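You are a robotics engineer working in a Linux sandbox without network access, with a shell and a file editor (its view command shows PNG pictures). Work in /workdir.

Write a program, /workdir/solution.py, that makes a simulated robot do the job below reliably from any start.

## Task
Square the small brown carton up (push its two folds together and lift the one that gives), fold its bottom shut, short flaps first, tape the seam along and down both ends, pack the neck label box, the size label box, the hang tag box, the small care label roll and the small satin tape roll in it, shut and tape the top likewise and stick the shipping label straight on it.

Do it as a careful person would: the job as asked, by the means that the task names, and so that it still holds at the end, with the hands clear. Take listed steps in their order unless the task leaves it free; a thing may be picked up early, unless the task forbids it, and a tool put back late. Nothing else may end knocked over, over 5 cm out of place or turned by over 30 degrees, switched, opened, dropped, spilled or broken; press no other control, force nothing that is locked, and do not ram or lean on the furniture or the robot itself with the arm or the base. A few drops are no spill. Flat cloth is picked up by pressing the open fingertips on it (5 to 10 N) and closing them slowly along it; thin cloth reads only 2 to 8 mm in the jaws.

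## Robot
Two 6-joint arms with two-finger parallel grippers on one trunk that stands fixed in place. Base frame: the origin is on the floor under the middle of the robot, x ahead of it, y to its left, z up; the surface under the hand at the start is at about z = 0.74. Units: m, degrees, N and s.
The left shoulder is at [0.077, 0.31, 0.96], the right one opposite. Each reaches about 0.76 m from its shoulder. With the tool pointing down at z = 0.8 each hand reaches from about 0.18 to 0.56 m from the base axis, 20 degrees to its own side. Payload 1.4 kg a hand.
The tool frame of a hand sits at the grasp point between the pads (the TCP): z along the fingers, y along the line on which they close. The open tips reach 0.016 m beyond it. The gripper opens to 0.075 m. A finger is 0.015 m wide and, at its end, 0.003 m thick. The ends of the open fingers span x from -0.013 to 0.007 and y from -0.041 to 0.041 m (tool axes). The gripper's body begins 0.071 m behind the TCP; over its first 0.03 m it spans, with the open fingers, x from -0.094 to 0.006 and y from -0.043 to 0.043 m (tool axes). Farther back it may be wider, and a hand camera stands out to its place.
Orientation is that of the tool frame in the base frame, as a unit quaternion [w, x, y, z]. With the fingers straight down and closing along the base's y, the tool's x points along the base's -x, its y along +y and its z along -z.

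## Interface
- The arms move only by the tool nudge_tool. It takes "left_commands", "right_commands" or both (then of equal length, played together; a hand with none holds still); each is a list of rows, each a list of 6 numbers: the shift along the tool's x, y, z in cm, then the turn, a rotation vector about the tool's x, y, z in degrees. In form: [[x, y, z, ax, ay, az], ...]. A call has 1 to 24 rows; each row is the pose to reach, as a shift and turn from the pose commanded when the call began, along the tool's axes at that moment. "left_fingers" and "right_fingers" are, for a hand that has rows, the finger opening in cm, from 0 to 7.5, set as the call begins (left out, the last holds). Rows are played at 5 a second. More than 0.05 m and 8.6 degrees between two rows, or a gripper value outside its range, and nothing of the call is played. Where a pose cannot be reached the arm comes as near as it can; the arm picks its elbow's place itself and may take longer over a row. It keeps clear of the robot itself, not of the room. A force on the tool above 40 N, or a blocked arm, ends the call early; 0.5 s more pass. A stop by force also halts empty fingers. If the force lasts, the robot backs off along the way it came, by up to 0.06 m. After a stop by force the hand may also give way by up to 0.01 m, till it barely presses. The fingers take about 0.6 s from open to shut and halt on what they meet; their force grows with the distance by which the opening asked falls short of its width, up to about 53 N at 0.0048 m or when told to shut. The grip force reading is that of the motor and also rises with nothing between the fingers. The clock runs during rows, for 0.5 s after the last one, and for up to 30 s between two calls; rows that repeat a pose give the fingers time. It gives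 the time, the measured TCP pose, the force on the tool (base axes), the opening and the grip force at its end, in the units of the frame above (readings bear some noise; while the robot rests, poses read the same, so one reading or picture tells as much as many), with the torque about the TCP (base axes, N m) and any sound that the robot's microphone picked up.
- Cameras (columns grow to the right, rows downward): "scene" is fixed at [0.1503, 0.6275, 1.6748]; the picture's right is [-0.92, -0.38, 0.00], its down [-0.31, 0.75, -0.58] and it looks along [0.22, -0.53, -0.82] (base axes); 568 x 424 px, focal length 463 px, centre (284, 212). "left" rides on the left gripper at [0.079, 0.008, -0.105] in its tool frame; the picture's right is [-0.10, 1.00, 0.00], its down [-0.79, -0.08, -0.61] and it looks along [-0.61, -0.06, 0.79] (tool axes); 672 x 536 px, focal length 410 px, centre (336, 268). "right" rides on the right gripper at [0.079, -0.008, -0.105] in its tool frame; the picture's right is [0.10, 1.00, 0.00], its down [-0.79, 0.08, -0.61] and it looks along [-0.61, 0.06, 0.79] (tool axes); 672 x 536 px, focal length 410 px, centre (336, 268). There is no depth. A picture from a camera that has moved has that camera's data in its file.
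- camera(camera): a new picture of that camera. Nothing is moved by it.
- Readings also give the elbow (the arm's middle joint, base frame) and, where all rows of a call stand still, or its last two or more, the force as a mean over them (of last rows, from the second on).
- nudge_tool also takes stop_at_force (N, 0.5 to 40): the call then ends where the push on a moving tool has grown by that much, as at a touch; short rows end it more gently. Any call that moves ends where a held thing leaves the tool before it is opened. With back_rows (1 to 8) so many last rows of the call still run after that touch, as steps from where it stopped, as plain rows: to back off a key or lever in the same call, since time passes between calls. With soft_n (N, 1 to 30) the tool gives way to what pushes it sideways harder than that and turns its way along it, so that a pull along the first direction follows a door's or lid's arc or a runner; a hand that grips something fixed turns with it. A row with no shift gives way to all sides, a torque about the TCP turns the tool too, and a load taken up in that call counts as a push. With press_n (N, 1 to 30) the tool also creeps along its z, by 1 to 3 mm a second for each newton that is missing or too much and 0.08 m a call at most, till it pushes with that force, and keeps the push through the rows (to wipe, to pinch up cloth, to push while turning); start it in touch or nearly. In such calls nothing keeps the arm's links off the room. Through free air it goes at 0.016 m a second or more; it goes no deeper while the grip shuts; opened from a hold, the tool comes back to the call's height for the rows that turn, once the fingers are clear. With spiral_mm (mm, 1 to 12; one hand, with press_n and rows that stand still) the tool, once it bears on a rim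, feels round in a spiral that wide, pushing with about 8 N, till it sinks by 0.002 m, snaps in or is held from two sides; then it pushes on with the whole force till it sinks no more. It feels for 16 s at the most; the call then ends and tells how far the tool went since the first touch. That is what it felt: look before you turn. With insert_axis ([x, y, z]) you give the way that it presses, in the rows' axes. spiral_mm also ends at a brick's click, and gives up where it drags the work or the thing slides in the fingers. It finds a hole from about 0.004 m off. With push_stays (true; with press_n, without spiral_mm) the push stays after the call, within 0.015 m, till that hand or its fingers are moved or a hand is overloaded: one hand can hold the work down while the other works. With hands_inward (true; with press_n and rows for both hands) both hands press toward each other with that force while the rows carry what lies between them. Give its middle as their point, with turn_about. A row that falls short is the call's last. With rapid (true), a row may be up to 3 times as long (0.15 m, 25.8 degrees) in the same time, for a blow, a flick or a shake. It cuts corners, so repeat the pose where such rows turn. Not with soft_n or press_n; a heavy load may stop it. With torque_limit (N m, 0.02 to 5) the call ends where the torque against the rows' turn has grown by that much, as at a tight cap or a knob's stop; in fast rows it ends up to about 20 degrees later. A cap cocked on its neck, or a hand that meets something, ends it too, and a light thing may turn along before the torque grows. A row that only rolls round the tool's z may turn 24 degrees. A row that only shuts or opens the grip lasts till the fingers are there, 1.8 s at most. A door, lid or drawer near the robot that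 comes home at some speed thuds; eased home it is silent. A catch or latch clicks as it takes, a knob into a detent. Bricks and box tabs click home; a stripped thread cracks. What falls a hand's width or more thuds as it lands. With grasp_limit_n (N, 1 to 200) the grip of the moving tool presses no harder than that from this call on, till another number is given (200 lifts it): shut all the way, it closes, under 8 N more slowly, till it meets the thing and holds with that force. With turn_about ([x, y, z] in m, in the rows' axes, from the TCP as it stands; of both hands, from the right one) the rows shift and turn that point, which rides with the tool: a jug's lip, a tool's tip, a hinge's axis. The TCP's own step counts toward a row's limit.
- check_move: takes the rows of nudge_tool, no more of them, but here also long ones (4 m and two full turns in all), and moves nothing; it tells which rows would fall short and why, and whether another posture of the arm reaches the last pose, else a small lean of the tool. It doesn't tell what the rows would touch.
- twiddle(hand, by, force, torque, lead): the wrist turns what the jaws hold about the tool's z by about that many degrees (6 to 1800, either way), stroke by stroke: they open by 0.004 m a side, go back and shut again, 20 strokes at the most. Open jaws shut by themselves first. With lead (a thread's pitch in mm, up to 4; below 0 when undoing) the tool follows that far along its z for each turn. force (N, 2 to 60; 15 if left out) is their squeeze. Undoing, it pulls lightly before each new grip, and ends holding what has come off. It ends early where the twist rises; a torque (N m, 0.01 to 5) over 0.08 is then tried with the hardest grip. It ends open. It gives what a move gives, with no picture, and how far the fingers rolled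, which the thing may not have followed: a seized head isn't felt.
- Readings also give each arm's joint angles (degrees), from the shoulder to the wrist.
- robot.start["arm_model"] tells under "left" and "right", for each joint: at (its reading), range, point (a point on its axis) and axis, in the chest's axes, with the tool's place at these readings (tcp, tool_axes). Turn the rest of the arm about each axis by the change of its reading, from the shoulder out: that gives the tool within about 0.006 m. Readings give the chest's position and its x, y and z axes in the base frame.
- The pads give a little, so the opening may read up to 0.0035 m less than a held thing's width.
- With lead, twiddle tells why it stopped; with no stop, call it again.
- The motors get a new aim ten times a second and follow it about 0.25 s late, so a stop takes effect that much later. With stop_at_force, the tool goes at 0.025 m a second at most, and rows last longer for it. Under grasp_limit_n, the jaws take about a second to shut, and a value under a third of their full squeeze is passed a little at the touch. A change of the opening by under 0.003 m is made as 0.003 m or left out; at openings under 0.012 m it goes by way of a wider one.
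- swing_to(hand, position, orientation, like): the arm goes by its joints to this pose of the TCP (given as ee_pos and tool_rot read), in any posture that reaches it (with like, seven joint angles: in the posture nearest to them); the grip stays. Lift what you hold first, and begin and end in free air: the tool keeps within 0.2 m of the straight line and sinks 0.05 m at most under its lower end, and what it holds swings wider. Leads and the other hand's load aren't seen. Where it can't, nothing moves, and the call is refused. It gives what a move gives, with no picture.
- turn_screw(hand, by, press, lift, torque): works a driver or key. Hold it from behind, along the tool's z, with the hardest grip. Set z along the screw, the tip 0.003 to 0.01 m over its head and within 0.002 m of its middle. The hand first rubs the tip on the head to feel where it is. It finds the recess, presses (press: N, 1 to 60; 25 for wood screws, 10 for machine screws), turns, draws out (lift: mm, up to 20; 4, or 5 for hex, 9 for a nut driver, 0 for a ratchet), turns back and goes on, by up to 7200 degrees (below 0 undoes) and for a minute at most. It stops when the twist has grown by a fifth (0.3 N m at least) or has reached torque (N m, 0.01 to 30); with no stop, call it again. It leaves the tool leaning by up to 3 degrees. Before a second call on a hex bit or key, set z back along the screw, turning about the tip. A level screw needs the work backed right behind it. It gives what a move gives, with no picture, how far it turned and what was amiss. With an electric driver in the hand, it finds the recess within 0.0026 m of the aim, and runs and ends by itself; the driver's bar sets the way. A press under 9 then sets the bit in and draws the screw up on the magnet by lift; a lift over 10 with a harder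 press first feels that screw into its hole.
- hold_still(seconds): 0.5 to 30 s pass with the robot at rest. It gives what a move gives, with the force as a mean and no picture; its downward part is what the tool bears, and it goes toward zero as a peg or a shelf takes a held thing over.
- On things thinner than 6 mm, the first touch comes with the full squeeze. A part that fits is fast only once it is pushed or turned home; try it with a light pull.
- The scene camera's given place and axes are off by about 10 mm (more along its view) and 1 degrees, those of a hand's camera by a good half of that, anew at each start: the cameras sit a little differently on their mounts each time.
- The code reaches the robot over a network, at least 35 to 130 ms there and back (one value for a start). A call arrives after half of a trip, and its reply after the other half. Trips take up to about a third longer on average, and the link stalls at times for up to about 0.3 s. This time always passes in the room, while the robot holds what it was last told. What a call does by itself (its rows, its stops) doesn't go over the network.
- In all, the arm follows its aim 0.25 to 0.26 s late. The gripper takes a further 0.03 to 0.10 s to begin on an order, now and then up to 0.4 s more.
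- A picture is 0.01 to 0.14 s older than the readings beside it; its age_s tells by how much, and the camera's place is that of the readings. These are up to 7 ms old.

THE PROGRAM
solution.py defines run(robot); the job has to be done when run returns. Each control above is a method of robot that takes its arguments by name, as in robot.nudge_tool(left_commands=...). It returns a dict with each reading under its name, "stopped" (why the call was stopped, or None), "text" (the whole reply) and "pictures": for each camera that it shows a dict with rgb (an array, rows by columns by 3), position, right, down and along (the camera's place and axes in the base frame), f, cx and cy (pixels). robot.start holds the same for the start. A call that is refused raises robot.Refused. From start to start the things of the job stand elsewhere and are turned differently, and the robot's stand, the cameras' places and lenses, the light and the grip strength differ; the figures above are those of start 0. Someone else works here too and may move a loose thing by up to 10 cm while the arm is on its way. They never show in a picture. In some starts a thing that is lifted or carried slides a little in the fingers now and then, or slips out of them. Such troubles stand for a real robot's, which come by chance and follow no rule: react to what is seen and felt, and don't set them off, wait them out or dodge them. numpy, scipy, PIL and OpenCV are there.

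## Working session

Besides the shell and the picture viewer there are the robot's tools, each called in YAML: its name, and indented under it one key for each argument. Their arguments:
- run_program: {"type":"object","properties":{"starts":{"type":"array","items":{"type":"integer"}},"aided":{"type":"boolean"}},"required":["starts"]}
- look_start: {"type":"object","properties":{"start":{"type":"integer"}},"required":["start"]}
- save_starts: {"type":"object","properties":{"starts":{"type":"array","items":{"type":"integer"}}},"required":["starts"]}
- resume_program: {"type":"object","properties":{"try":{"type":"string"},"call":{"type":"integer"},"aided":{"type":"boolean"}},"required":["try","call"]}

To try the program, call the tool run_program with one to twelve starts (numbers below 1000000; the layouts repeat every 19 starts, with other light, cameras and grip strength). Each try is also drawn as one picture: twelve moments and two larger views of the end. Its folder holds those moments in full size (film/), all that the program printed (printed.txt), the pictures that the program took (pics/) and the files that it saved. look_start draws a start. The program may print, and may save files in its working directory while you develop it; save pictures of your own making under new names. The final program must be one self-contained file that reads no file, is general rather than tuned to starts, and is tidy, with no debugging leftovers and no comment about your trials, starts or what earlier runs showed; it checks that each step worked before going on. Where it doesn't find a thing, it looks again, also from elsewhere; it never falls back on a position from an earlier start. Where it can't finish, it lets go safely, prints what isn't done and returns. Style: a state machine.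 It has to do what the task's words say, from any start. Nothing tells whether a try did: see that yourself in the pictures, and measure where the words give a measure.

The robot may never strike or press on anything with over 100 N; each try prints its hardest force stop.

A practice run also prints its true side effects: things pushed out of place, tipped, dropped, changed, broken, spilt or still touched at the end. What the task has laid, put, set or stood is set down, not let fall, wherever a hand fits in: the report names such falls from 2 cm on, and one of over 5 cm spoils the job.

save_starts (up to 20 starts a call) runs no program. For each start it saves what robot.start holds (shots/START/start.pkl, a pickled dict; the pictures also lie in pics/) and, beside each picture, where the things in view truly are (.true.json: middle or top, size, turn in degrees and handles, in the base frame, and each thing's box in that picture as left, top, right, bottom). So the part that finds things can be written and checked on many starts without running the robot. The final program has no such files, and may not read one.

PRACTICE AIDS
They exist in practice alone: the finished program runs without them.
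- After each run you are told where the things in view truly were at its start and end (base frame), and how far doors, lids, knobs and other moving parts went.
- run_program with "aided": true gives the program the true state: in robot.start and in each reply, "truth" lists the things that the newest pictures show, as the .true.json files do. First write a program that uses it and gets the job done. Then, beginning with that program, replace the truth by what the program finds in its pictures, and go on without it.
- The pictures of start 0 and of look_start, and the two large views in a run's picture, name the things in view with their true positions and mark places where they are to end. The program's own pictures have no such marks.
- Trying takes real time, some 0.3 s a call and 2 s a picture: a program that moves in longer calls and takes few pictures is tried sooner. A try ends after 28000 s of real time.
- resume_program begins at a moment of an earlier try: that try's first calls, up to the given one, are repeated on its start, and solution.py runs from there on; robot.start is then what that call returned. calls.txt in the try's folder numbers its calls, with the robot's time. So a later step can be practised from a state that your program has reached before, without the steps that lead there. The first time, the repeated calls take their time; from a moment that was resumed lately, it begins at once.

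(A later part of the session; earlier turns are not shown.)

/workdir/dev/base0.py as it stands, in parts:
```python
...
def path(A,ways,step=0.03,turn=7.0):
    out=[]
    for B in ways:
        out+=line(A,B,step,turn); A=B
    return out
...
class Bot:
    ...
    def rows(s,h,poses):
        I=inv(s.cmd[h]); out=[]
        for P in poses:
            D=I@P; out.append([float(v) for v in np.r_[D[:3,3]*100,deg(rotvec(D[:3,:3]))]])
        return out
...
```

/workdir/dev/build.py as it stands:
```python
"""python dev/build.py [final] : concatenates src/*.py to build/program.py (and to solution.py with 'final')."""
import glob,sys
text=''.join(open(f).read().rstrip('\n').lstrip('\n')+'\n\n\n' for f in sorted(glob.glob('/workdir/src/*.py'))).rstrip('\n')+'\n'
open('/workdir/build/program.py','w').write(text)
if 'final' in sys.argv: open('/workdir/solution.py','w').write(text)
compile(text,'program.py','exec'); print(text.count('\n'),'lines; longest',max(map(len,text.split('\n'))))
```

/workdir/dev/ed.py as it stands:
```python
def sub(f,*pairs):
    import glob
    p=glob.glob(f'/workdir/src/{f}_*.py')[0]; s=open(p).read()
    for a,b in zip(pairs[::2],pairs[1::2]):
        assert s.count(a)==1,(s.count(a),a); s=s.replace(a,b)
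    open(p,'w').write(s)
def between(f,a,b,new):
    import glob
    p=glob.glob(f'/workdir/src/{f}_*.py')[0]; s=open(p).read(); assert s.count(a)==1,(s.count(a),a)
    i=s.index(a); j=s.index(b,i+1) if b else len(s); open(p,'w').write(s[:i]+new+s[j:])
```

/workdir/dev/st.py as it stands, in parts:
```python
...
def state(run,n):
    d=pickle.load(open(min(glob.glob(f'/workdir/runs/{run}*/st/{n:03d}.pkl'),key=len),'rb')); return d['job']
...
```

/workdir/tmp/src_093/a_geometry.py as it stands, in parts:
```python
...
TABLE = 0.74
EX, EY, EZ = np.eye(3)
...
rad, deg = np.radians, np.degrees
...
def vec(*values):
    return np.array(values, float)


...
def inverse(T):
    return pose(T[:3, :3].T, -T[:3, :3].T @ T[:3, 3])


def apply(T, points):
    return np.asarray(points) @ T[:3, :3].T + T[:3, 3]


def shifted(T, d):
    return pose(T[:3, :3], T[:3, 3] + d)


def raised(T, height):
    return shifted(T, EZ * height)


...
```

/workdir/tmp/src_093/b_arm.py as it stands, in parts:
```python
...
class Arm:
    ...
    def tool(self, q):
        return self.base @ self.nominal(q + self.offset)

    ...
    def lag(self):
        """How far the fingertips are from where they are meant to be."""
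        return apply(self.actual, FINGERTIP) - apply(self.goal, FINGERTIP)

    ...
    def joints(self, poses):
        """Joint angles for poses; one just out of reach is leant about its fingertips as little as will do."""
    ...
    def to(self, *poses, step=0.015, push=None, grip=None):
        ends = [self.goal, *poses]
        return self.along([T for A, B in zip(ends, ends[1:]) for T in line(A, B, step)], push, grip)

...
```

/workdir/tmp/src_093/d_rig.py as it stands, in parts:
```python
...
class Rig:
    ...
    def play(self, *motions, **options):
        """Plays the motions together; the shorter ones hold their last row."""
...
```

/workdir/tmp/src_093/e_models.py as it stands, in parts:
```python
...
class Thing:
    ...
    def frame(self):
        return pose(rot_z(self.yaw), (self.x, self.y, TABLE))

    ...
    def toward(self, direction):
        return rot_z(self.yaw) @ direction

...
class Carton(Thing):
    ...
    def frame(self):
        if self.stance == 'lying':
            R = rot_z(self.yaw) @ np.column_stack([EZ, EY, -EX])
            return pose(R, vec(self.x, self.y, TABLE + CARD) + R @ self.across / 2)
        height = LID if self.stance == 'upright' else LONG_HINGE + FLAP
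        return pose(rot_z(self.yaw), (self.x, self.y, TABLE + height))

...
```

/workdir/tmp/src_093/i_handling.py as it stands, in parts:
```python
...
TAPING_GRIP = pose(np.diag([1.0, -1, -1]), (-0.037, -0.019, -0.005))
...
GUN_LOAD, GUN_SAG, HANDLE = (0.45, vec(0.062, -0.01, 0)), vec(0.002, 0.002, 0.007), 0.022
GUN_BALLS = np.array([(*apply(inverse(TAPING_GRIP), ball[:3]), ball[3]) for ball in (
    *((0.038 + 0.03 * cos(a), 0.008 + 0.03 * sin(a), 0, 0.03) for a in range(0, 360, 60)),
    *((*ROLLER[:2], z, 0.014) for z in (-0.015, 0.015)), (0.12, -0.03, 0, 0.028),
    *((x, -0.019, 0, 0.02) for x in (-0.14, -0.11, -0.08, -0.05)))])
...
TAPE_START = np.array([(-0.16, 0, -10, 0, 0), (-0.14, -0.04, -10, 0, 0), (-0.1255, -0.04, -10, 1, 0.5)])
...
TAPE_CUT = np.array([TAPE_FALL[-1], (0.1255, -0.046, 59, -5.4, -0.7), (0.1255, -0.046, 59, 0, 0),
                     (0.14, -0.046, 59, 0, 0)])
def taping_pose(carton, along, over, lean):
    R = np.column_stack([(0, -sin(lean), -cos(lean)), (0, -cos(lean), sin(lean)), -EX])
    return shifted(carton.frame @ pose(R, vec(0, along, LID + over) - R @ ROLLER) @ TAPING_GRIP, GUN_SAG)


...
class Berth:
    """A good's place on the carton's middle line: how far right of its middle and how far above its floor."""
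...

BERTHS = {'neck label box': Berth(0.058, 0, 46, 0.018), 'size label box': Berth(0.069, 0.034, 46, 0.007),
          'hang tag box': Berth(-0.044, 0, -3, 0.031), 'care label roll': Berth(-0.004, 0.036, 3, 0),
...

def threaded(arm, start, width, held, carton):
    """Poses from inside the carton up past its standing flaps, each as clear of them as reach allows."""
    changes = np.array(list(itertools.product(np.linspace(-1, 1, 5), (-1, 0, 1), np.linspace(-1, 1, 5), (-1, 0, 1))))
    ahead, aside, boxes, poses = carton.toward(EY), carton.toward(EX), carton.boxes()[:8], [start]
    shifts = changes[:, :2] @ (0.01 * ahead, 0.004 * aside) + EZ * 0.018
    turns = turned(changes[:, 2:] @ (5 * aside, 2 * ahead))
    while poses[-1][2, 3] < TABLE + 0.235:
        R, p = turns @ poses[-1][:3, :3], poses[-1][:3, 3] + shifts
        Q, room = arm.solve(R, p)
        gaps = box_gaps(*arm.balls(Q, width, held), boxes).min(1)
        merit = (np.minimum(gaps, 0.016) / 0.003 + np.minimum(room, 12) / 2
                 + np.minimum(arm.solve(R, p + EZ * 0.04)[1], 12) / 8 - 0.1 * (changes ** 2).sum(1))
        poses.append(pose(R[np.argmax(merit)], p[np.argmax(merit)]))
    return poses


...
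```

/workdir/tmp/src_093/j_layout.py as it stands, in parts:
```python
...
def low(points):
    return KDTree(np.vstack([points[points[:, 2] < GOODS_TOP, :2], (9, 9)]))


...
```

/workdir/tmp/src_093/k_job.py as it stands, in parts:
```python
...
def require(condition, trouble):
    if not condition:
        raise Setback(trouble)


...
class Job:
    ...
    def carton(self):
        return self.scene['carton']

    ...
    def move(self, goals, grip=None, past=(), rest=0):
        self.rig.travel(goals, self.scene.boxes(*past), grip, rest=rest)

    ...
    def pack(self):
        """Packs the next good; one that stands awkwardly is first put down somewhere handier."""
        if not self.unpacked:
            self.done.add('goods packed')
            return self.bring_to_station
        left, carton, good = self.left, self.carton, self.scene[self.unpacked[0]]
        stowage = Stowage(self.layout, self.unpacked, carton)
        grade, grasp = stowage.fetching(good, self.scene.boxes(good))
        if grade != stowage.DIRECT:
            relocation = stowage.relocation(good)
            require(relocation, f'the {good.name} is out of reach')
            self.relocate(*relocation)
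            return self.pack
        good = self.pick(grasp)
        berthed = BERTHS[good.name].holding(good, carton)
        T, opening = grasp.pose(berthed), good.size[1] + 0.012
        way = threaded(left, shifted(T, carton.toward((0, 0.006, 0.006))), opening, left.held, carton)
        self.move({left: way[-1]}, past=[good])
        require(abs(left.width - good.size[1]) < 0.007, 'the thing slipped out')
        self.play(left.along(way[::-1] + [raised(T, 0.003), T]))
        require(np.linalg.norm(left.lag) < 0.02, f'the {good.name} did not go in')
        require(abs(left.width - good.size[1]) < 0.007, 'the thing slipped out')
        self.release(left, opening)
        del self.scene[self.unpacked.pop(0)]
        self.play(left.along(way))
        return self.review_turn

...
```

```bash
cd /workdir; cat src/b_arm.py; grep -n "^def \|^class " src/a_geometry.py; cat dev/harness.py
```

```text
# -------------------------------------------------------------------------------------------------- arms

JOINT_LOW = vec(-148, -88, 2, -88, 2, -118)
JOINT_HIGH = vec(173, 118, 175, 88, 178, 118)
STIFFNESS = vec(80, 80, 80, 10, 10, 10)
SHOULDER_OUT, UPPER_ARM, FOREARM, WRIST_LINK, HAND_LENGTH, HAND_OFFSET = 0.02, 0.264, 0.2522, 0.0726, 0.16774, 0.04397
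ELBOW_BEND = 13.77
LEAST_BEND = 18  # with a straighter elbow the joints' friction reads as a great force on the tool
OPEN = 0.075
TRUNK = [block((-0.167, -0.45, 0.79), (0.167, 0.45, 0.86)), block((-0.07, -0.025, 0.85), (-0.02, 0.025, 1.55)),
         *(block((0.015, y - 0.045, 0.85), (0.105, y + 0.045, 0.98)) for y in (0.3, -0.3))]
LEAN_ANGLES = np.repeat((1, 2, 3, 4.5, 6, 8, 10, 12), len(SPHERE))
LEANS = turned(np.tile(SPHERE, (8, 1)) * LEAN_ANGLES[:, None])


@dataclass
class Motion:
    """What one arm does in a call: joint rows, the wrench it exerts in each, and a finger opening."""
    arm: 'Arm'
    rows: list
    push: object = None
    grip: float = None


class Arm:
    """Kinematics, calibration and command state of one arm.

    The joints are soft springs with dry friction, so each command leads its aim by the friction and by
    the deflection that the wanted push and the load will cause.
    """

    def __init__(self, name):
        self.name = name
        self.side = 1 if name == 'left' else -1
        self.root = vec(0.06, 0.3 * self.side, 0.96)
        self.offset, self.base, self.mount, self.calibrated = np.zeros(6), np.eye(4), np.eye(4), False
        self.lens, self.focal = np.eye(4), 1.0
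        self.q, self.width = np.zeros(6), OPEN
        self.command, self.aim, self.heading, self.push = np.eye(4), np.zeros(6), np.zeros(6), np.zeros(6)
        self.load, self.held, self.wariness = None, None, 0.0

    def chain(self, Q):
        """Uncalibrated tool axes, tool point, joint points and link directions for many postures."""
        q = np.atleast_2d(Q)
        out = np.stack([cos(q[:, 0]), -self.side * sin(q[:, 0]), 0 * q[:, 0]], 1)
        across = np.stack([-out[:, 1], out[:, 0], out[:, 2]], 1)

        def tilted(angle):
            return out * sin(angle)[:, None] + EZ * cos(angle)[:, None]

        pitch = q[:, 1:4].sum(1)
        shoulder = self.root + SHOULDER_OUT * out
        elbow = shoulder + UPPER_ARM * tilted(q[:, 1])
        knuckle = elbow + FOREARM * tilted(q[:, 1] + q[:, 2] - ELBOW_BEND)
        ahead, below = tilted(pitch), tilted(pitch + 90)
        wrist = knuckle + WRIST_LINK * ahead
        swing, roll = self.side * (q[:, 4:5] - 90), -self.side * q[:, 5:6]
        z = ahead * cos(swing) + across * sin(swing)
        x = below * cos(roll) + np.cross(z, below) * sin(roll)
        R = np.stack([x, np.cross(z, x), z], 2)
        return R, wrist + HAND_LENGTH * z + HAND_OFFSET * x, (shoulder, elbow, knuckle, wrist), (across, below)

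    def nominal(self, q):
        R, p = self.chain(q)[:2]
        return pose(R[0], p[0])

    def tool(self, q):
        return self.base @ self.nominal(q + self.offset)

    @property
    def goal(self):
        return self.tool(self.aim)

    @property
    def actual(self):
        return self.tool(self.q)

    @property
    def lag(self):
        """How far the fingertips are from where they are meant to be."""
        return apply(self.actual, FINGERTIP) - apply(self.goal, FINGERTIP)

    @property
    def rest(self):
        return pose(down(0, 20), (0.3, 0.42 * self.side, 1.0))

    def bearing(self, point):
        return azimuth(point[:2] - self.root[:2])

    def solve(self, R, p):
        """Joint angles for many tool poses, and the room left to the nearest joint limit."""
        R, p = self.base[:3, :3].T @ R, apply(inverse(self.base), p)
        wrist = p - HAND_LENGTH * R[..., 2] - HAND_OFFSET * R[..., 0] - self.root
        x, z = np.broadcast_to(R[..., 0], wrist.shape), np.broadcast_to(R[..., 2], wrist.shape)
        yaw = np.arctan2(wrist[..., 1], wrist[..., 0])
        c, s = np.cos(yaw), np.sin(yaw)
        swing = np.arcsin(np.clip(z[..., 1] * c - z[..., 0] * s, -1, 1))
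        pitch = np.arctan2(z[..., 0] * c + z[..., 1] * s, z[..., 2]) % (2 * math.pi)
        far = np.hypot(wrist[..., 0], wrist[..., 1]) - SHOULDER_OUT - WRIST_LINK * np.sin(pitch)
        high = wrist[..., 2] - WRIST_LINK * np.cos(pitch)
        fold = (far ** 2 + high ** 2 - UPPER_ARM ** 2 - FOREARM ** 2) / (2 * UPPER_ARM * FOREARM)
        bend = np.arccos(np.clip(fold, -1, 1))
        lift = np.arctan2(far, high) - np.arctan2(FOREARM * np.sin(bend), UPPER_ARM + FOREARM * np.cos(bend))
        below = np.stack([c * np.cos(pitch), s * np.cos(pitch), -np.sin(pitch)], -1)
        roll = np.arctan2((x * np.cross(z, below)).sum(-1), (x * below).sum(-1))
        elbow = bend + rad(ELBOW_BEND)
        q = deg(np.stack([-self.side * yaw, lift, elbow, pitch - lift - elbow, math.pi / 2 + self.side * swing,
                          -self.side * roll], -1)) - self.offset
        return q, np.minimum(np.minimum(q - JOINT_LOW, JOINT_HIGH - q).min(-1), deg(bend) - LEAST_BEND)

    def postures(self, poses):
        T = np.reshape(poses, (-1, 4, 4))
        return self.solve(T[:, :3, :3], T[:, :3, 3])

    def room(self, poses):
        return self.postures(poses)[1].min()

    def joints(self, poses):
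        """Joint angles for poses; one just out of reach is leant about its fingertips as little as will do."""
        def solved(R, p):
            Q, room = self.solve(R, p)
            return Q, np.minimum(room, self.own_gap(Q) / 0.002 - 2)

        T = np.reshape(poses, (-1, 4, 4))
        Q, room = solved(T[:, :3, :3], T[:, :3, 3])
        for k in np.flatnonzero(room < 2):
            R = LEANS @ T[k, :3, :3]
            options, rooms = solved(R, apply(T[k], FINGERTIP) - R @ FINGERTIP)
            best = np.argmax(np.minimum(rooms, 2.5) - LEAN_ANGLES / 20 + rooms / 1000)
            if rooms[best] < -2:
                raise Setback(f'the {self.name} hand cannot reach a pose')
            Q[k] = options[best]
        return Q

    def lead(self, q, heading, push):
        """The joint angles to command so that the arm comes to rest at q while it exerts the push."""
        R, p, points, (across, below) = self.chain(q + self.offset)
        (shoulder, elbow, knuckle, wrist), z = (point[0] for point in points), R[0, :, 2]
        pivots = np.array([self.root, shoulder, elbow, knuckle, wrist, wrist])
        spins = np.array([-self.side * EZ, *[across[0]] * 3, -self.side * below[0], -self.side * z])
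        force, moment = push[:3], push[3:]
        if self.load is not None:
            weight = EZ * 9.81 * self.load[0]
            force, moment = force + weight, moment + np.cross(R[0] @ self.load[1], weight)
        torque = (spins * (np.cross(p[0] - pivots, force) + moment)).sum(1)
        masses = vec(1.47, 0.98, 0.47, 0.4, 0.6) * 9.81
        centres = np.array([(shoulder + elbow) / 2, (elbow + knuckle) / 2, (knuckle + wrist) / 2,
                            wrist + 0.03 * z, wrist + 0.09 * z])
        out = np.cross(across[0], EZ)
        on_shoulder = abs(masses @ (centres - shoulder) @ out)
        on_knuckle = abs(masses[2:] @ (centres[2:] - knuckle) @ out)
        friction = vec(0.48, 0.38 + 0.11 * on_shoulder, 1.02, 0.72 + 0.26 * on_knuckle, 0.92, 0.76)
        return np.clip(q + friction * heading + deg(torque / STIFFNESS), JOINT_LOW + 0.2, JOINT_HIGH - 0.2)

    def along(self, poses, push=None, grip=None):
        """A row for each pose. A single push is reached by the last row; a list gives one for each row."""
        return Motion(self, list(self.joints(poses)), push, grip)

    def to(self, *poses, step=0.015, push=None, grip=None):
        ends = [self.goal, *poses]
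        return self.along([T for A, B in zip(ends, ends[1:]) for T in line(A, B, step)], push, grip)

    def stay(self, rows=3, push=None, grip=None):
        return Motion(self, [self.aim] * rows, push, grip)

    def cover(self, Q, width=None, *loads):
        """Centres and radii of balls over the hand, its loads and the links of the uncalibrated arm."""
        R, p, (shoulder, elbow, knuckle, wrist), (across, below) = self.chain(Q)
        hand = hand_balls(round(self.width if width is None else width, 3))
        hand = np.vstack([hand, *(load for load in loads if load is not None)])
        back = np.cross(unit(knuckle - elbow), across)
        links = [(wrist - below * t, 0.032) for t in (0.045, 0.075)] + [((knuckle + wrist) / 2 - 0.038 * below, 0.033)]
        links += [(knuckle + across * t, 0.042) for t in (-0.012, 0.012)]
        links += [(elbow + (knuckle - elbow) * t + back * (0.04 - 0.018 * t), 0.041) for t in np.linspace(0, 0.85, 6)]
        links += [(shoulder + (elbow - shoulder) * t, 0.045) for t in (0.45, 0.65, 0.85, 1)]
        centres = np.concatenate([np.einsum('nij,kj->nki', R, hand[:, :3]) + p[:, None],
                                  np.stack([centre for centre, _ in links], 1)], 1)
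        return centres, np.r_[hand[:, 3], [radius for _, radius in links]]

    def balls(self, Q, width=None, held=None):
        centres, radii = self.cover(np.atleast_2d(Q) + self.offset, width, self.held, held)
        return apply(self.base, centres), radii

    def own_gap(self, Q, width=None):
        """The gap from the hand to the trunk and to its own upper arm, as the robot's controller reckons it."""
        centres, radii = self.cover(Q, width)
        shoulder, elbow = self.chain(Q)[2][:2]
        own = np.stack([shoulder + (elbow - shoulder) * t for t in np.linspace(0, 0.5, 6)]
                       + [0 * shoulder + self.root - EZ * depth for depth in (0.04, 0.08)], 1)
        hand = len(hand_balls(0.0)) + 2
        return np.minimum(ball_gaps(centres[:, :hand], radii[:hand], own, vec(*[0.049] * 6, 0.069, 0.069)),
                          box_gaps(centres, radii, TRUNK).min(1)) - self.wariness


@functools.lru_cache(None)
def hand_balls(width):
    """Balls (x, y, z, radius) over the gripper in the tool frame."""
    finger = ((1.5, 1.5, 13, 4.5), (0, 2.5, 5, 6), (-1, 3.5, -5, 7), (-13, 3.5, -5, 7), (-3, 6, -20, 9),
              (-24, 6, -20, 9), (-6, 10, -36, 12), (-36, 10, -36, 12), (-8, 14, -53, 14), (-36, 14, -53, 14),
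              (-62, 14, -55, 14), (-84, 14, -58, 13))
    balls = [(x, side * (width * 500 + y), z, r) for x, y, z, r in finger for side in (1, -1)]
    balls += [(x, y, -77, 15) for x in (-83, -58, -32, -7) for y in (-32, -11, 11, 32)]
    balls += [(-44, 0, z, 31) for z in (-112, -135, -158, -180)]
    balls += [(x, 0, -125, 11) for x in (0, 20, 40, 60)] + [(83, 0, -122, 21)]
    return np.array(balls) / 1000

28:class Setback(Exception):
34:def vec(*values):
38:def unit(v):
42:def sin(angle):
46:def cos(angle):
50:def azimuth(v):
54:def wrap(angle, period=360):
58:def turned(rotvec):
63:def rot(axis, angle):
67:def rot_z(angle):
72:def rotvec(R):
76:def axes(z, x):
83:def pose(R, p):
89:def inverse(T):
93:def apply(T, points):
97:def shifted(T, d):
101:def raised(T, height):
105:def apart(A, B):
110:def blend(A, B, t):
114:def line(A, B, step=0.02, turn=6.5):
119:def steps(start, end, step):
125:def down(yaw=0.0, pitch=0.0, lean=0.0):
133:def tip_at(R, point):
142:def corners(box):
147:def lattice(boxes, spacing=0.025):
153:def block(low, high, T=np.eye(4)):
158:def box_gaps(centres, radii, boxes):
167:def ball_gaps(centres, radii, others, other_radii):
174:def cylinder(x, y, radius, low, high, sides=24):
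"""solution.py stub: harness.run(robot, resume=('061_start11', 23), until='tape', most=4). Logs to log.txt, overlays ov/, states st/."""
import sys,os,pickle,time,shutil,traceback,builtins; sys.path.insert(0,'/workdir/build'); sys.path.insert(0,'/workdir/dev')
import program as P
from program import *
from offline import overlay,classes
np.set_printoptions(suppress=True,precision=1,linewidth=250)
def mm(v): return '('+','.join(f'{1000*x:.0f}' for x in v)+')'
def short(t):
    if t is None: return 'None'
    s=f'{t.name} {mm((t.x,t.y))} {t.yaw:.1f}'
    if isinstance(t,Carton): s+=f' {t.stance} w{t.wall:.0f} n{t.near:.0f} f{t.far:.0f} r{t.right:.0f} l{t.left:.0f}'
    return s
class Spy:
    def __init__(s,robot):
        s.robot,s.Refused,s.start=robot,robot.Refused,robot.start; s.calls=0; s.t=robot.start['time_s']; s.truth={}; s.last=robot.start; s.pics=0
        s.to_world=np.eye(4); s.f=open('log.txt','w',buffering=1)
    def log(s,*a): print(f'{s.calls:3d} {s.t:5.0f}',*a,file=s.f)
    def __getattr__(s,name):
        def call(**k):
            try: r=getattr(s.robot,name)(**k)
            except s.Refused as e: s.log('REFUSED',name,str(e)[:300]); raise
            s.calls+=1; s.pics+=name=='camera'; s.t=r.get('time_s',s.t); s.truth={t['name']:t for t in r.get('truth',[])}
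            if name!='camera': s.last=r
            for l in r.get('text','').split('\n'):
                if any(w in l for w in ('heard','leant','out of reach','stopped','short')) and not l.startswith('truth'): s.log('  TEXT',l[:240])
            return r
        return call
    def true(s,thing):
        "truth minus estimate, world frame"
        T=next((v for n,v in s.truth.items() if n.endswith(thing.name) and 'centre' in v),None)
        if T is None: return ''
        c=apply(s.to_world,vec(*T['centre'])); yaw=T['yaw']+azimuth(s.to_world[:3,0])
        if isinstance(thing,Carton):
            mine=min(thing.panels()[0][[0,2]],key=lambda p:math.dist(p,c)); out=f'err {mm(c-mine)} {wrap(yaw+90-thing.yaw,180):.0f} tilt {T["tilt"]}'
            for n,v in s.truth.items():
                if 'carton' in n and 'now' in v and (n.endswith('left wall') or ('flap' in n and ('top' in n)==(thing.stance=='upright'))): out+=f' {n.split()[3][0] if "flap" in n else "W"}{v["now"]:.0f}'
            return out
        return f'err {mm(c[:2]-thing.place[:2])} z{1000*c[2]:.0f} {wrap(yaw-thing.yaw+90*isinstance(thing,Label),thing.period):.0f} tilt {T.get("tilt")}'
def run(robot,resume=None,until=None,most=5,edit=None,count=999):
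    spy=Spy(robot); os.makedirs('ov',exist_ok=True); os.makedirs('st',exist_ok=True); shutil.copy('/workdir/build/program.py','program.txt')
    n=0
    if resume:
        n=resume[1]; d=pickle.load(open(f'/workdir/runs/{resume[0]}/st/{n:03d}.pkl','rb')); job=d['job']
        spy.calls,spy.to_world=d['calls'],d['to_world']; job.rig.robot=spy; job.state=getattr(job,d['state']); job.rig.read(robot.start)
        if n and 'table' not in job.scene: job.rig.table=job.layout.table=job.scene.note(Table(*pickle.load(open('/workdir/tmp/tables.pkl','rb'))[int(resume[0].split('start')[1])%19]))
        if edit: edit(job)
    else: job=Job(spy)
    def where(): return '/'.join(f.name for f in traceback.extract_stack()[:-2] if f.filename.endswith('program.py') and f.name not in('step','play','move'))+':'+str([f.lineno for f in traceback.extract_stack() if f.filename.endswith('program.py') and f.name==(job.state.__name__)][:1])
    play=Rig.play
    def logged(rig,*m,**o):
        try: play(rig,*m,**o)
        finally:
            w=where(); free='travel' in w; c=job.scene.get('carton')
            if job.state.__name__ in DETAIL and not free: show(job,w[-22:],*(x.arm for x in m))
            else: spy.log(' ',w,*(f'{x.arm.name[0].upper()} lag{mm(x.arm.lag)}'+('' if free else f' F{np.round(spy.last[x.arm.name+"_wrist_force"]).astype(int).tolist()} w{1000*x.arm.width:.1f}') for x in m),'|',spy.true(c) if c else '')
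    Rig.play=logged
    seen=[0]
    def shown(kind,thing,views,r):
        spy.log('   ',kind,f'q{r[1]:.2f}',short(r[0]),'|',spy.true(r[0]),f'[ov{seen[0]}]')
        vs=sorted(views,key=lambda v:-(v.cover(r[0].marks())&v.clear).sum())[:2]
        if vs: cv2.imwrite(f'ov/{seen[0]}.jpg',np.hstack([overlay(v,[r[0]]) for v in vs])[:420,:,::-1])
        if len(views)<5:
            keep=[(v.arm.name,v.q,v.width,v.other,v.lens,v.focal,cv2.imencode('.png',v.rgb)[1]) for v in views]
            pickle.dump((thing,r,keep,dict(job.scene),n),open(f'ov/{seen[0]}.pkl','wb'))
        seen[0]+=1; return r
    fit0,find0,share0=P.fit,P.find,Eyes.taped
    P.fit=lambda t,v,s,o=(): shown('fit',t,v,fit0(t,v,s,o))
    P.find=lambda t,v,s,o: shown('find',t,v,find0(t,v,s,o))
    def share(*a):
        r=share0(*a); spy.log('    share',r,'pic',spy.pics); return r
    Eyes.taped=share
    shift0=P.gun_shift
    def shift(a,b):
        r=shift0(a,b); spy.log('    gun_shift',r,'pic',spy.pics); return r
    P.gun_shift=shift
    look0=Eyes.look
    def look(*a,**k):
        r=look0(*a,**k)
        if job.state.__name__ in DETAIL: scene_pic(job)
        return r
    Eyes.look=look
    cal=P.calibrate
    def calibrate(arms,views,carton):
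        pickle.dump([(v.arm.name,v.q,v.width,v.other,v.lens,v.focal,cv2.imencode('.png',v.rgb)[1]) for v in views],open('survey.pkl','wb'))
        c=cal(arms,views,carton); T=spy.truth.get('small brown carton')
        if T: spy.to_world=pose(rot_z(c.yaw),(c.x,c.y,0))@inverse(pose(rot_z(T['yaw']+90),(*T['centre'][:2],0)))
        spy.log('calibrated',short(c),T and (T['centre'],T['yaw']),*(a.offset for a in arms)); return c
    P.calibrate=calibrate
    P.print=lambda *a: (spy.log('PRINT',*a),builtins.print(f'{spy.t:.0f}',*a))
    base=sum(job.setbacks.values())
    try:
        while job.state:
            name=job.state.__name__; state,job.state,job.rig.robot=job.state,None,None
            pickle.dump(dict(job=job,state=name,calls=spy.calls,to_world=spy.to_world),open(f'st/{n:03d}.pkl','wb')); job.state,job.rig.robot=state,spy
            spy.log(f'STATE {n} {name}')
            if name==until or sum(job.setbacks.values())-base>=most or count==0: break
            job.step(); n+=1; count-=1
            if name=='survey' and job.layout:
                L=job.layout; spy.log('LAYOUT',*(short(t)[7:24] for t in (L.blank,L.bottom,L.spit,L.top)),short(L.parked)); pickle.dump((job.scene,L.table),open('scene.pkl','wb'))
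    except Exception: spy.log(traceback.format_exc()); print(traceback.format_exc(limit=-2))
    print('end',n,job.state and job.state.__name__,len(job.done)); return job
def show(job,tag,*arms):
    "truth of carton parts in the frame of the scene's carton"
    spy=job.rig.robot; c=job.carton; I=inverse(c.frame)@spy.to_world; out=[]
    for n,v in sorted(spy.truth.items()):
        k=n.replace('small brown carton','').split()
        if 'carton' not in n or 'inside' in n: continue
        if not k or k==['back','wall']: out.append(('F' if not k else 'B')+mm(apply(I,vec(*v['centre'])))+(f'y{wrap(v["yaw"]+azimuth(I[:3,0])+90,180):.0f}' if not k else ''))
        if 'now' in v and (k==['left','wall'] or 'flap' in k) and abs(v['now'])>1.5: out.append(f'{k[0][0]}{k[1][0]}{v["now"]:.0f}')
    spy.log('SHOW',tag,*out,*(a.name[0].upper()+mm(rot_z(-c.yaw)@a.lag)+'ff'+nn(rot_z(-c.yaw)@a.push[:3])+'+'+nn(rot_z(-c.yaw)@residual(a)) for a in arms))
def nn(v): return '('+','.join(f'{x:.1f}' for x in v)+')'
DETAIL=set()
def residual(arm):
    "extra force at the fingertips that the joint errors show"
    T=arm.goal; p=apply(T,vec(-.008,0,.008)); J=np.column_stack([(apply(arm.tool(arm.aim+.01*e),vec(-.008,0,.008))-p)/rad(.01) for e in np.eye(6)])
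    w=1/STIFFNESS; return np.linalg.lstsq(J.T*w[:,None],rad(arm.aim-arm.q),rcond=None)[0]
def scene_pic(job): job.rig.robot.camera(camera='scene')
def gunshow(job,tag):
    "true roller centre in the carton's frame (across, along, over the lid) and the gun's true axis"
    spy=job.rig.robot; scene_pic(job); g=spy.truth.get('red tape gun'); c=job.carton; I=inverse(c.frame)@spy.to_world
    exp=inverse(c.frame)@job.right.actual@inverse(TAPING_GRIP)
    if not g: spy.log('GUN',tag,'unseen',job.rig.sounds); return
    m,h=apply(I,vec(*g['centre'])),apply(I,vec(*g['handles'][0]))
    H=vec(-.0935,-.019,0); d=m-h; ang=math.atan2(-d[1],-d[2])-math.atan2(.019,.0935)
    R=np.column_stack([(0,-math.sin(ang),-math.cos(ang)),(0,-math.cos(ang),math.sin(ang)),-EX])
    spy.log('GUN',tag,'centre',mm(m-EZ*LID),'read',mm(exp[:3,3]-EZ*LID),'lean %.1f'%deg(ang),'dx',mm(d[:1]),'roller',mm(m+R@ROLLER-EZ*LID),'read',mm(apply(exp,ROLLER)-EZ*LID),g['yaw'],g['tilt'],'res',nn(rot_z(-c.yaw)@residual(job.right)),job.rig.sounds,spy.true(c))
```

```bash
cd /workdir; cat dev/st.py dev/ed.py; sed -n 1,60p dev/dry3.py; grep -h "STATE.*start_tape\|STATE.*run_tape" runs/092_start19/log.txt runs/092_start31/log.txt; sed -n 120,140p src/a_geometry.py
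```

```text
import sys; sys.path.insert(0,'/workdir/dev')
from offline import *
import glob
def state(run,n):
    d=pickle.load(open(min(glob.glob(f'/workdir/runs/{run}*/st/{n:03d}.pkl'),key=len),'rb')); return d['job']
def views_of(job,keep):
    out=[]
    for name,q,w,other,lens,f,png in keep:
        v=View.__new__(View); v.arm=getattr(job,name); v.q,v.width,v.other,v.lens,v.focal=q,w,other,lens,f; v.rgb=cv2.imdecode(png,1); v.flags=classify(v.rgb); v.place(); out.append(v)
    return out
def look_of(run,k):
    thing,r,keep,sc,n=pickle.load(open(min(glob.glob(f'/workdir/runs/{run}*/ov/{k}.pkl'),key=len),'rb')); job=state(run,max(n,1))
    return thing,r,views_of(job,keep),Scene(sc),job
def sub(f,*pairs):
    import glob
    p=glob.glob(f'/workdir/src/{f}_*.py')[0]; s=open(p).read()
    for a,b in zip(pairs[::2],pairs[1::2]):
        assert s.count(a)==1,(s.count(a),a); s=s.replace(a,b)
    open(p,'w').write(s)
def between(f,a,b,new):
    import glob
    p=glob.glob(f'/workdir/src/{f}_*.py')[0]; s=open(p).read(); assert s.count(a)==1,(s.count(a),a)
    i=s.index(a); j=s.index(b,i+1) if b else len(s); open(p,'w').write(s[:i]+new+s[j:])
"""python dev/dry3.py K.. : whole Job on an ideal fake robot, scenes from tmp/sceneK.pkl; looks return what is expected."""
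import sys,os,time,traceback; sys.path.insert(0,'/workdir/dev'); sys.path.insert(0,'/workdir/build')
import program as P
from dry2 import *
np.set_printoptions(suppress=True,precision=3,linewidth=200)
class Fake3(Fake):
    block=None; pics=0
    def nudge_tool(s,**k):
        for h in s.T:
            if k.get(h+'_fingers')==0 and s.block: k[h+'_fingers']=s.block*100
        return super().nudge_tool(**k)
    def reply(s):
        r=super().reply()
        if s.rig:
            for a in s.rig.arms: pass
        return r
def dry(k,verbose=True):
    R=Fake3(k%19); job=P.Job(R); R.rig=job.rig; sc,tb=pickle.load(open(f'/workdir/tmp/scene{k}.pkl','rb'))
    def survey():
        job.scene.update(sc); job.scene.note(P.Table(*pickle.load(open('/workdir/tmp/tables.pkl','rb'))[k]))
    job.eyes.survey=survey
    def photo(arm): R.pics+=1; return type('V',(),dict(camera=arm.tool(arm.aim)@arm.lens,arm=arm))()
    job.rig.photograph=photo
    job.eyes.match=lambda states,views,spreads: job.scene.note(states[0])
    job.eyes.glance=lambda good,arm: (photo(arm),job.scene.note(good))[1]
    def share(points,aside,normal,tint,arm):
        job.eyes.shoot({arm: points}, job.scene.boxes(), (0.2, 0.36), (20, 85), side=3 * unit(normal + EZ)); return 1.0
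    job.eyes.taped=share
    play=job.rig.play
    def ideal(*m,**o):
        play(*m,**o); job.rig.sounds.append('rip')
        for a in job.arms: a.q=a.aim
    job.rig.play=ideal
    take=job.grip
    def take2(arm,thing,T,width,*a,**kw):
        R.block=width
        try: take(arm,thing,T,width,*a,**kw)
        finally: R.block=None
    job.grip=take2
    P.gun_shift=lambda a,b:0
    req=P.require
    def require(c,t):
        if not c and not any(w in t for w in ('missed','slid off','no label')): req(c,t)
    P.require=require
    out=[]; n=0
    def pr(*a):
        print(*a); e=sys.exc_info()[2]
        if e: print('   ',[(f.name,f.line[:70]) for f in traceback.extract_tb(e)[1:3]])
    P.print=pr
    while job.state:
        name=job.state.__name__; t0,c0=R.t,time.process_time(); b=sum(job.setbacks.values())
        job.step(); out.append(f'{name} {R.t-t0:.0f}s/{time.process_time()-c0:.1f}')
        if name=='survey':
            L=job.layout; print(k,'blank',L.blank.place,'bottom',L.bottom.place,'spit',L.spit.place,'top',L.top.place,'gun',sc['tape gun'].place,'->',L.parked.place)
        if sum(job.setbacks.values())>b: n+=1
        if n>=2: break
    P.require=req
    if verbose: print(k,', '.join(out))
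    print(k,'time',round(R.t),'calls',R.calls,'pics',R.pics,'done',len(job.done)); return job
if __name__=='__main__':
243   437 STATE 21 start_tape
258   466 STATE 22 run_tape
502   918 STATE 51 start_tape
518   945 STATE 52 run_tape
553  1014 STATE 55 start_tape
569  1040 STATE 56 run_tape
595  1100 STATE 59 start_tape
613  1121 STATE 62 start_tape
626  1138 STATE 65 start_tape
644  1158 STATE 68 start_tape
185   351 STATE 19 start_tape
200   381 STATE 20 run_tape
379   749 STATE 44 start_tape
394   778 STATE 45 run_tape
    """Evenly spaced values after start, up to end, at most one step apart in each component."""
    count = max(1, math.ceil(np.max(np.abs(np.subtract(end, start)) / step) - 1e-9))
    return list(np.linspace(start, end, count + 1)[1:])


def down(yaw=0.0, pitch=0.0, lean=0.0):
    """A tool that points down; pitch swings its tips ahead along yaw, lean swings them to the left."""
    return rot_z(yaw) @ rot(EY, -pitch) @ rot(EX, lean) @ np.diag([-1.0, 1, -1])


FINGERTIP = vec(0.001, 0, 0.017)


def tip_at(R, point):
    """The tool pose that has the ends of the fingers at a point."""
    return pose(R, point - R @ FINGERTIP)


SIGNS = np.array(list(itertools.product((-1, 1), repeat=3)))
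SPHERE = unit([way for way in itertools.product((-1, 0, 1), repeat=3) if any(way)])
```

```bash
cd /workdir; cat > tmp/e1.py <<'EOF'
import sys; sys.path.insert(0,'/workdir/dev')
from ed import *
between('i',"BERTHS = {","\n\ndef threaded","""BERTHS = {'neck label box': Berth(0.065, 0, 46, 0.01), 'size label box': Berth(0.073, 0.034, 46, 0.002),
          'hang tag box': Berth(-0.047, 0, -3, 0.034), 'care label roll': Berth(-0.008, 0.036, 1, 0),
          'satin tape roll': Berth(-0.07, 0.036, -7, 0)}
""")
sub('k',"""        require(np.linalg.norm(left.lag) < 0.02, f'the {good.name} did not go in')
""","""        for aside in (0.008, 0.014):
            if left.lag[2] > 0.011:
                beside = shifted(T, carton.toward(EY * aside))
                self.play(left.to(raised(T, 0.03), raised(beside, 0.03), raised(beside, 0.003), T, step=0.012))
        require(left.lag[2] < 0.011 and np.linalg.norm(left.lag) < 0.02, f'the {good.name} did not go in')
""")
EOF
python tmp/e1.py; python dev/build.py
cat > tmp/gp.py <<'EOF'
import sys; sys.path.insert(0,'/workdir/dev')
from st import *
np.set_printoptions(suppress=True,precision=2,linewidth=200)
def show(job,rows):
    r=job.right
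    for q in rows[::2]+[rows[-1]]:
        G=r.tool(q)@inverse(TAPING_GRIP); com=apply(G,vec(.025,-.005,0)); low=apply(r.tool(q),GUN_BALLS[:,:3])[:,2]-GUN_BALLS[:,3]
        print('  com',com,'r %.2f'%math.dist(com[:2],r.root[:2]),'tilt %.0f'%deg(math.acos(G[2,2])),'x',G[:3,0],'low %.3f'%(low.min()-TABLE))
for run,n in (('092_start19',21),('092_start19',55)):
    job=state(run,n); r=job.right; gun=job.scene['tape gun']; c=job.carton
    print(run,n,gun.place,c.place,c.stance)
    r.aim=r.joints(raised(gun.frame@TAPING_GRIP,.05))[0]; r.held,r.load,r.width=GUN_BALLS,GUN_LOAD,HANDLE
    job.rig.play=lambda *m,**o: show(job,m[0].rows)
    job.move({r:taping_pose(c,*TAPE_START[0,:3])},past=[gun])
    print(' back'); job.left.aim=job.left.joints(job.left.rest)[0]; job.left.push=np.zeros(6)
    r.aim=r.joints(taping_pose(c,*TAPE_CUT[-1,:3]))[0]
    job.move({r:raised(gun.frame@TAPING_GRIP,.05)},past=[gun])
EOF
python tmp/gp.py
```

```text
2812 lines; longest 120
092_start19 21 [ 0.5  -0.55 45.96] [ 0.43 -0.02 47.42] inverted
  com [ 0.53 -0.52  0.83] r 0.52 tilt 5 x [0.62 0.79 0.04] low 0.056
  com [ 0.56 -0.49  0.85] r 0.53 tilt 14 x [0.43 0.9  0.08] low 0.070
  com [ 0.58 -0.45  0.87] r 0.54 tilt 23 x [0.22 0.97 0.08] low 0.084
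  com [ 0.59 -0.42  0.89] r 0.54 tilt 32 x [0.01 1.   0.03] low 0.096
  com [ 0.6  -0.39  0.9 ] r 0.54 tilt 40 x [-0.19  0.98 -0.06] low 0.107
  com [ 0.6  -0.36  0.92] r 0.55 tilt 48 x [-0.35  0.92 -0.18] low 0.117
  com [ 0.61 -0.32  0.94] r 0.55 tilt 56 x [-0.47  0.82 -0.33] low 0.126
  com [ 0.61 -0.29  0.95] r 0.55 tilt 64 x [-0.53  0.69 -0.49] low 0.138
  com [ 0.61 -0.27  0.97] r 0.55 tilt 71 x [-0.53  0.54 -0.65] low 0.153
  com [ 0.61 -0.24  0.99] r 0.55 tilt 77 x [-0.47  0.39 -0.79] low 0.156
  com [ 0.6  -0.21  1.01] r 0.55 tilt 83 x [-0.34  0.25 -0.9 ] low 0.162
  com [ 0.6  -0.18  1.03] r 0.55 tilt 89 x [-0.17  0.14 -0.98] low 0.170
  com [ 0.6  -0.17  1.03] r 0.55 tilt 90 x [-0.13  0.12 -0.98] low 0.172
 back
  com [0.29 0.14 0.98] r 0.50 tilt 90 x [ 0.59 -0.55 -0.59] low 0.117
  com [0.33 0.2  0.97] r 0.56 tilt 87 x [ 0.5  -0.52 -0.69] low 0.099
  com [0.4  0.19 0.98] r 0.60 tilt 91 x [ 0.39 -0.5  -0.78] low 0.107
  com [0.46 0.15 0.99] r 0.60 tilt 93 x [ 0.26 -0.47 -0.85] low 0.116
  com [0.52 0.11 1.01] r 0.61 tilt 94 x [ 0.16 -0.4  -0.9 ] low 0.127
  com [0.56 0.06 1.02] r 0.62 tilt 95 x [ 0.09 -0.3  -0.95] low 0.141
  com [ 0.61 -0.    1.04] r 0.62 tilt 96 x [ 0.06 -0.19 -0.98] low 0.158
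  com [ 0.65 -0.06  1.03] r 0.63 tilt 93 x [ 0.03 -0.1  -0.99] low 0.154
  com [ 0.67 -0.13  0.99] r 0.64 tilt 87 x [-0.07 -0.03 -1.  ] low 0.121
  com [ 0.69 -0.19  0.96] r 0.64 tilt 79 x [-0.17  0.09 -0.98] low 0.087
  com [ 0.68 -0.26  0.92] r 0.62 tilt 70 x [-0.25  0.24 -0.94] low 0.057
  com [ 0.66 -0.31  0.89] r 0.60 tilt 60 x [-0.3   0.43 -0.85] low 0.037
  com [ 0.63 -0.37  0.87] r 0.57 tilt 49 x [-0.28  0.63 -0.73] low 0.027
  com [ 0.6  -0.4   0.85] r 0.55 tilt 39 x [-0.2   0.79 -0.58] low 0.028
  com [ 0.56 -0.43  0.84] r 0.52 tilt 30 x [-0.06  0.9  -0.43] low 0.036
  com [ 0.53 -0.46  0.84] r 0.50 tilt 20 x [ 0.11  0.95 -0.29] low 0.049
  com [ 0.5  -0.48  0.83] r 0.47 tilt 13 x [ 0.29  0.94 -0.2 ] low 0.044
  com [ 0.51 -0.5   0.82] r 0.49 tilt 8 x [ 0.47  0.87 -0.12] low 0.039
  com [ 0.53 -0.53  0.82] r 0.52 tilt 2 x [ 0.66  0.75 -0.01] low 0.047
  com [ 0.52 -0.54  0.82] r 0.52 tilt 0 x [ 0.7   0.72 -0.  ] low 0.049
092_start19 55 [ 0.5  -0.55 45.87] [ 0.44 -0.02 48.45] upright
  com [ 0.53 -0.52  0.82] r 0.52 tilt 5 x [0.62 0.79 0.04] low 0.052
  com [ 0.56 -0.49  0.84] r 0.53 tilt 14 x [0.43 0.9  0.09] low 0.057
  com [ 0.58 -0.45  0.85] r 0.54 tilt 23 x [0.22 0.97 0.09] low 0.062
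  com [ 0.59 -0.42  0.86] r 0.55 tilt 32 x [0.01 1.   0.04] low 0.067
  com [ 0.6  -0.39  0.87] r 0.55 tilt 40 x [-0.19  0.98 -0.05] low 0.071
  com [ 0.61 -0.35  0.88] r 0.55 tilt 48 x [-0.36  0.92 -0.18] low 0.073
  com [ 0.61 -0.32  0.89] r 0.55 tilt 56 x [-0.48  0.81 -0.33] low 0.077
  com [ 0.62 -0.29  0.9 ] r 0.56 tilt 64 x [-0.54  0.68 -0.49] low 0.083
  com [ 0.62 -0.26  0.91] r 0.56 tilt 71 x [-0.54  0.54 -0.65] low 0.092
  com [ 0.62 -0.23  0.92] r 0.56 tilt 77 x [-0.47  0.39 -0.79] low 0.091
  com [ 0.62 -0.2   0.94] r 0.56 tilt 84 x [-0.34  0.25 -0.9 ] low 0.092
  com [ 0.61 -0.17  0.95] r 0.56 tilt 89 x [-0.17  0.13 -0.98] low 0.096
  com [ 0.61 -0.17  0.96] r 0.56 tilt 90 x [-0.13  0.12 -0.98] low 0.098
 back
  com [0.3  0.14 0.9 ] r 0.50 tilt 89 x [ 0.56 -0.55 -0.62] low 0.037
  com [0.33 0.18 0.92] r 0.55 tilt 89 x [ 0.4  -0.47 -0.79] low 0.045
  com [0.37 0.19 0.94] r 0.58 tilt 87 x [ 0.22 -0.35 -0.91] low 0.060
  com [0.43 0.19 0.92] r 0.61 tilt 83 x [ 0.01 -0.25 -0.97] low 0.044
  com [0.48 0.17 0.91] r 0.63 tilt 79 x [-0.17 -0.09 -0.98] low 0.039
  com [0.53 0.14 0.91] r 0.65 tilt 75 x [-0.29  0.09 -0.95] low 0.043
  com [0.58 0.09 0.91] r 0.65 tilt 73 x [-0.31  0.19 -0.93] low 0.052
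  com [0.62 0.03 0.93] r 0.65 tilt 74 x [-0.27  0.24 -0.93] low 0.071
  com [ 0.66 -0.03  0.94] r 0.65 tilt 73 x [-0.22  0.33 -0.92] low 0.091
  com [ 0.67 -0.1   0.92] r 0.64 tilt 67 x [-0.28  0.4  -0.88] low 0.071
  com [ 0.67 -0.17  0.89] r 0.62 tilt 59 x [-0.31  0.51 -0.8 ] low 0.052
  com [ 0.66 -0.23  0.87] r 0.60 tilt 51 x [-0.3   0.64 -0.71] low 0.039
  com [ 0.64 -0.3   0.85] r 0.58 tilt 43 x [-0.25  0.76 -0.6 ] low 0.030
  com [ 0.61 -0.36  0.83] r 0.56 tilt 34 x [-0.13  0.87 -0.47] low 0.026
  com [ 0.58 -0.41  0.82] r 0.53 tilt 25 x [ 0.03  0.94 -0.34] low 0.028
  com [ 0.55 -0.45  0.82] r 0.51 tilt 17 x [ 0.21  0.95 -0.22] low 0.031
  com [ 0.52 -0.49  0.81] r 0.49 tilt 9 x [ 0.4   0.91 -0.12] low 0.035
  com [ 0.54 -0.5   0.81] r 0.52 tilt 5 x [ 0.58  0.82 -0.04] low 0.038
  com [ 0.52 -0.54  0.82] r 0.51 tilt 0 x [ 0.7   0.72 -0.  ] low 0.049
  com [ 0.52 -0.54  0.82] r 0.51 tilt 0 x [ 0.7   0.72 -0.  ] low 0.049
```

```bash
cd /workdir; grep -h "stopped" runs/0[6-9]*/log.txt | sed 's/^ *[0-9]* *[0-9]* *//' | cut -c1-110 | sort | uniq -c | sort -rn | head; for f in runs/0[6-9]*/log.txt; do grep -A1 "TEXT.*\(left the\|slip\|no longer\)" $f | grep -v TEXT | grep -v '^--' | cut -c1-110 | sed "s|^|$(basename $(dirname $f)) |"; done; grep -h "stopped" runs/093*/printed.txt | cut -c1-150
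```

```text
      7 TEXT stopped in row 4 (right hand): the arm was blocked (hand on something outside); the commanded pose is now
      7 PRINT square_up: a move was stopped (stopped in row 4 (right hand): the arm was blocked (hand on something out
      4 TEXT stopped in row 5 (left hand): the held thing left the tool; the commanded pose is now the measured one
      4 PRINT tape: a move was stopped (out of reach)
      4 PRINT stand_up: a move was stopped (out of reach)
      4 PRINT park_gun: a move was stopped (out of reach)
      4 PRINT pack: a move was stopped (stopped in row 5 (left hand): the held thing left the tool; the commanded pose
      3 TEXT stopped in row 4 (left hand): the force on the tool passed its limit at 40 N (the readings are from after
      2 a move was stopped (stopped in row 1 (left hand): the force on the tool passed its limit at 40 N (the readings
      2 TEXT stopped in row 1 (left hand): the held thing left the tool; the commanded pose is now the measured one
077_start1 377   723   pack/relocate/put/travel:[2595] L lag(0,0,0) | 
077_start4 366   594   tape/travel:[2480] R lag(0,0,0) | err (-9,-1,-1) -0 tilt 90 l90 b90 f90 W87 r90
080_start7  81   135   clear_space/relocate/put/travel:[2308] L lag(0,0,0) | err (-0,0,0) 0 tilt 0 W2 l0 r-0 b0
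090_start1  82   129   clear_space/relocate/put/travel:[2348] L lag(0,0,0) | 
090_start1 307   586   pack/relocate/pick/take_up:[2704] L lag(0,0,0) F[-1, 0, 0] w0.0 | err (-3,-5,-0) -1 tilt 90 f0 W87
090_start1 402   750   pack/pick/take_up:[2706] L lag(1,0,0) F[2, -7, 1] w0.0 | 
090_start1 478   909   pack/relocate/put/travel:[2704] L lag(0,0,0) | 
090_start7 527  1006   start_tape/put_back/put/travel:[2584] R lag(0,0,0) | err (4,-3,1) -1 tilt 90 W88 l89 f52 b52
090_start8 354   710   pack/travel:[2710] L lag(-0,0,-0) | err (2,-0,-0) -0 tilt 90 W88 l-1 f0 b0
090_start8 407   807   pack/travel:[2710] L lag(0,1,0) | err (0,-1,-0) -0 tilt 90 W88 l-1 f-0 r1
092_start1 348   649   pack/pick/take_up:[2728] L lag(-0,-1,-0) F[-1, 0, 0] w0.0 | err (-1,-5,-0) 1 tilt 90 W87 l-1 f1 b0
092_start19 344   604   pack/pick/take_up:[2728] L lag(0,0,0) F[0, 0, 1] w11.2 | err (2,-1,-0) 0 tilt 90 W89 l-1 f1 r1
092_start19 585  1079   run_tape/put_back/put/travel:[2643] R lag(0,0,0) | err (1,1,-0) -0 tilt 90 r90 W89 l90
clear_space: a move was stopped (stopped in row 3 (left hand): the force on the tool passed its limit at 40 N (the readings are from after the stop); 
start_tape: a move was stopped (stopped in row 9 (right hand): the held thing left the tool; the commanded pose is now the measured one)
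pack: a move was stopped (stopped in row 8 (left hand): the held thing left the tool; the commanded pose is now the measured one)
```

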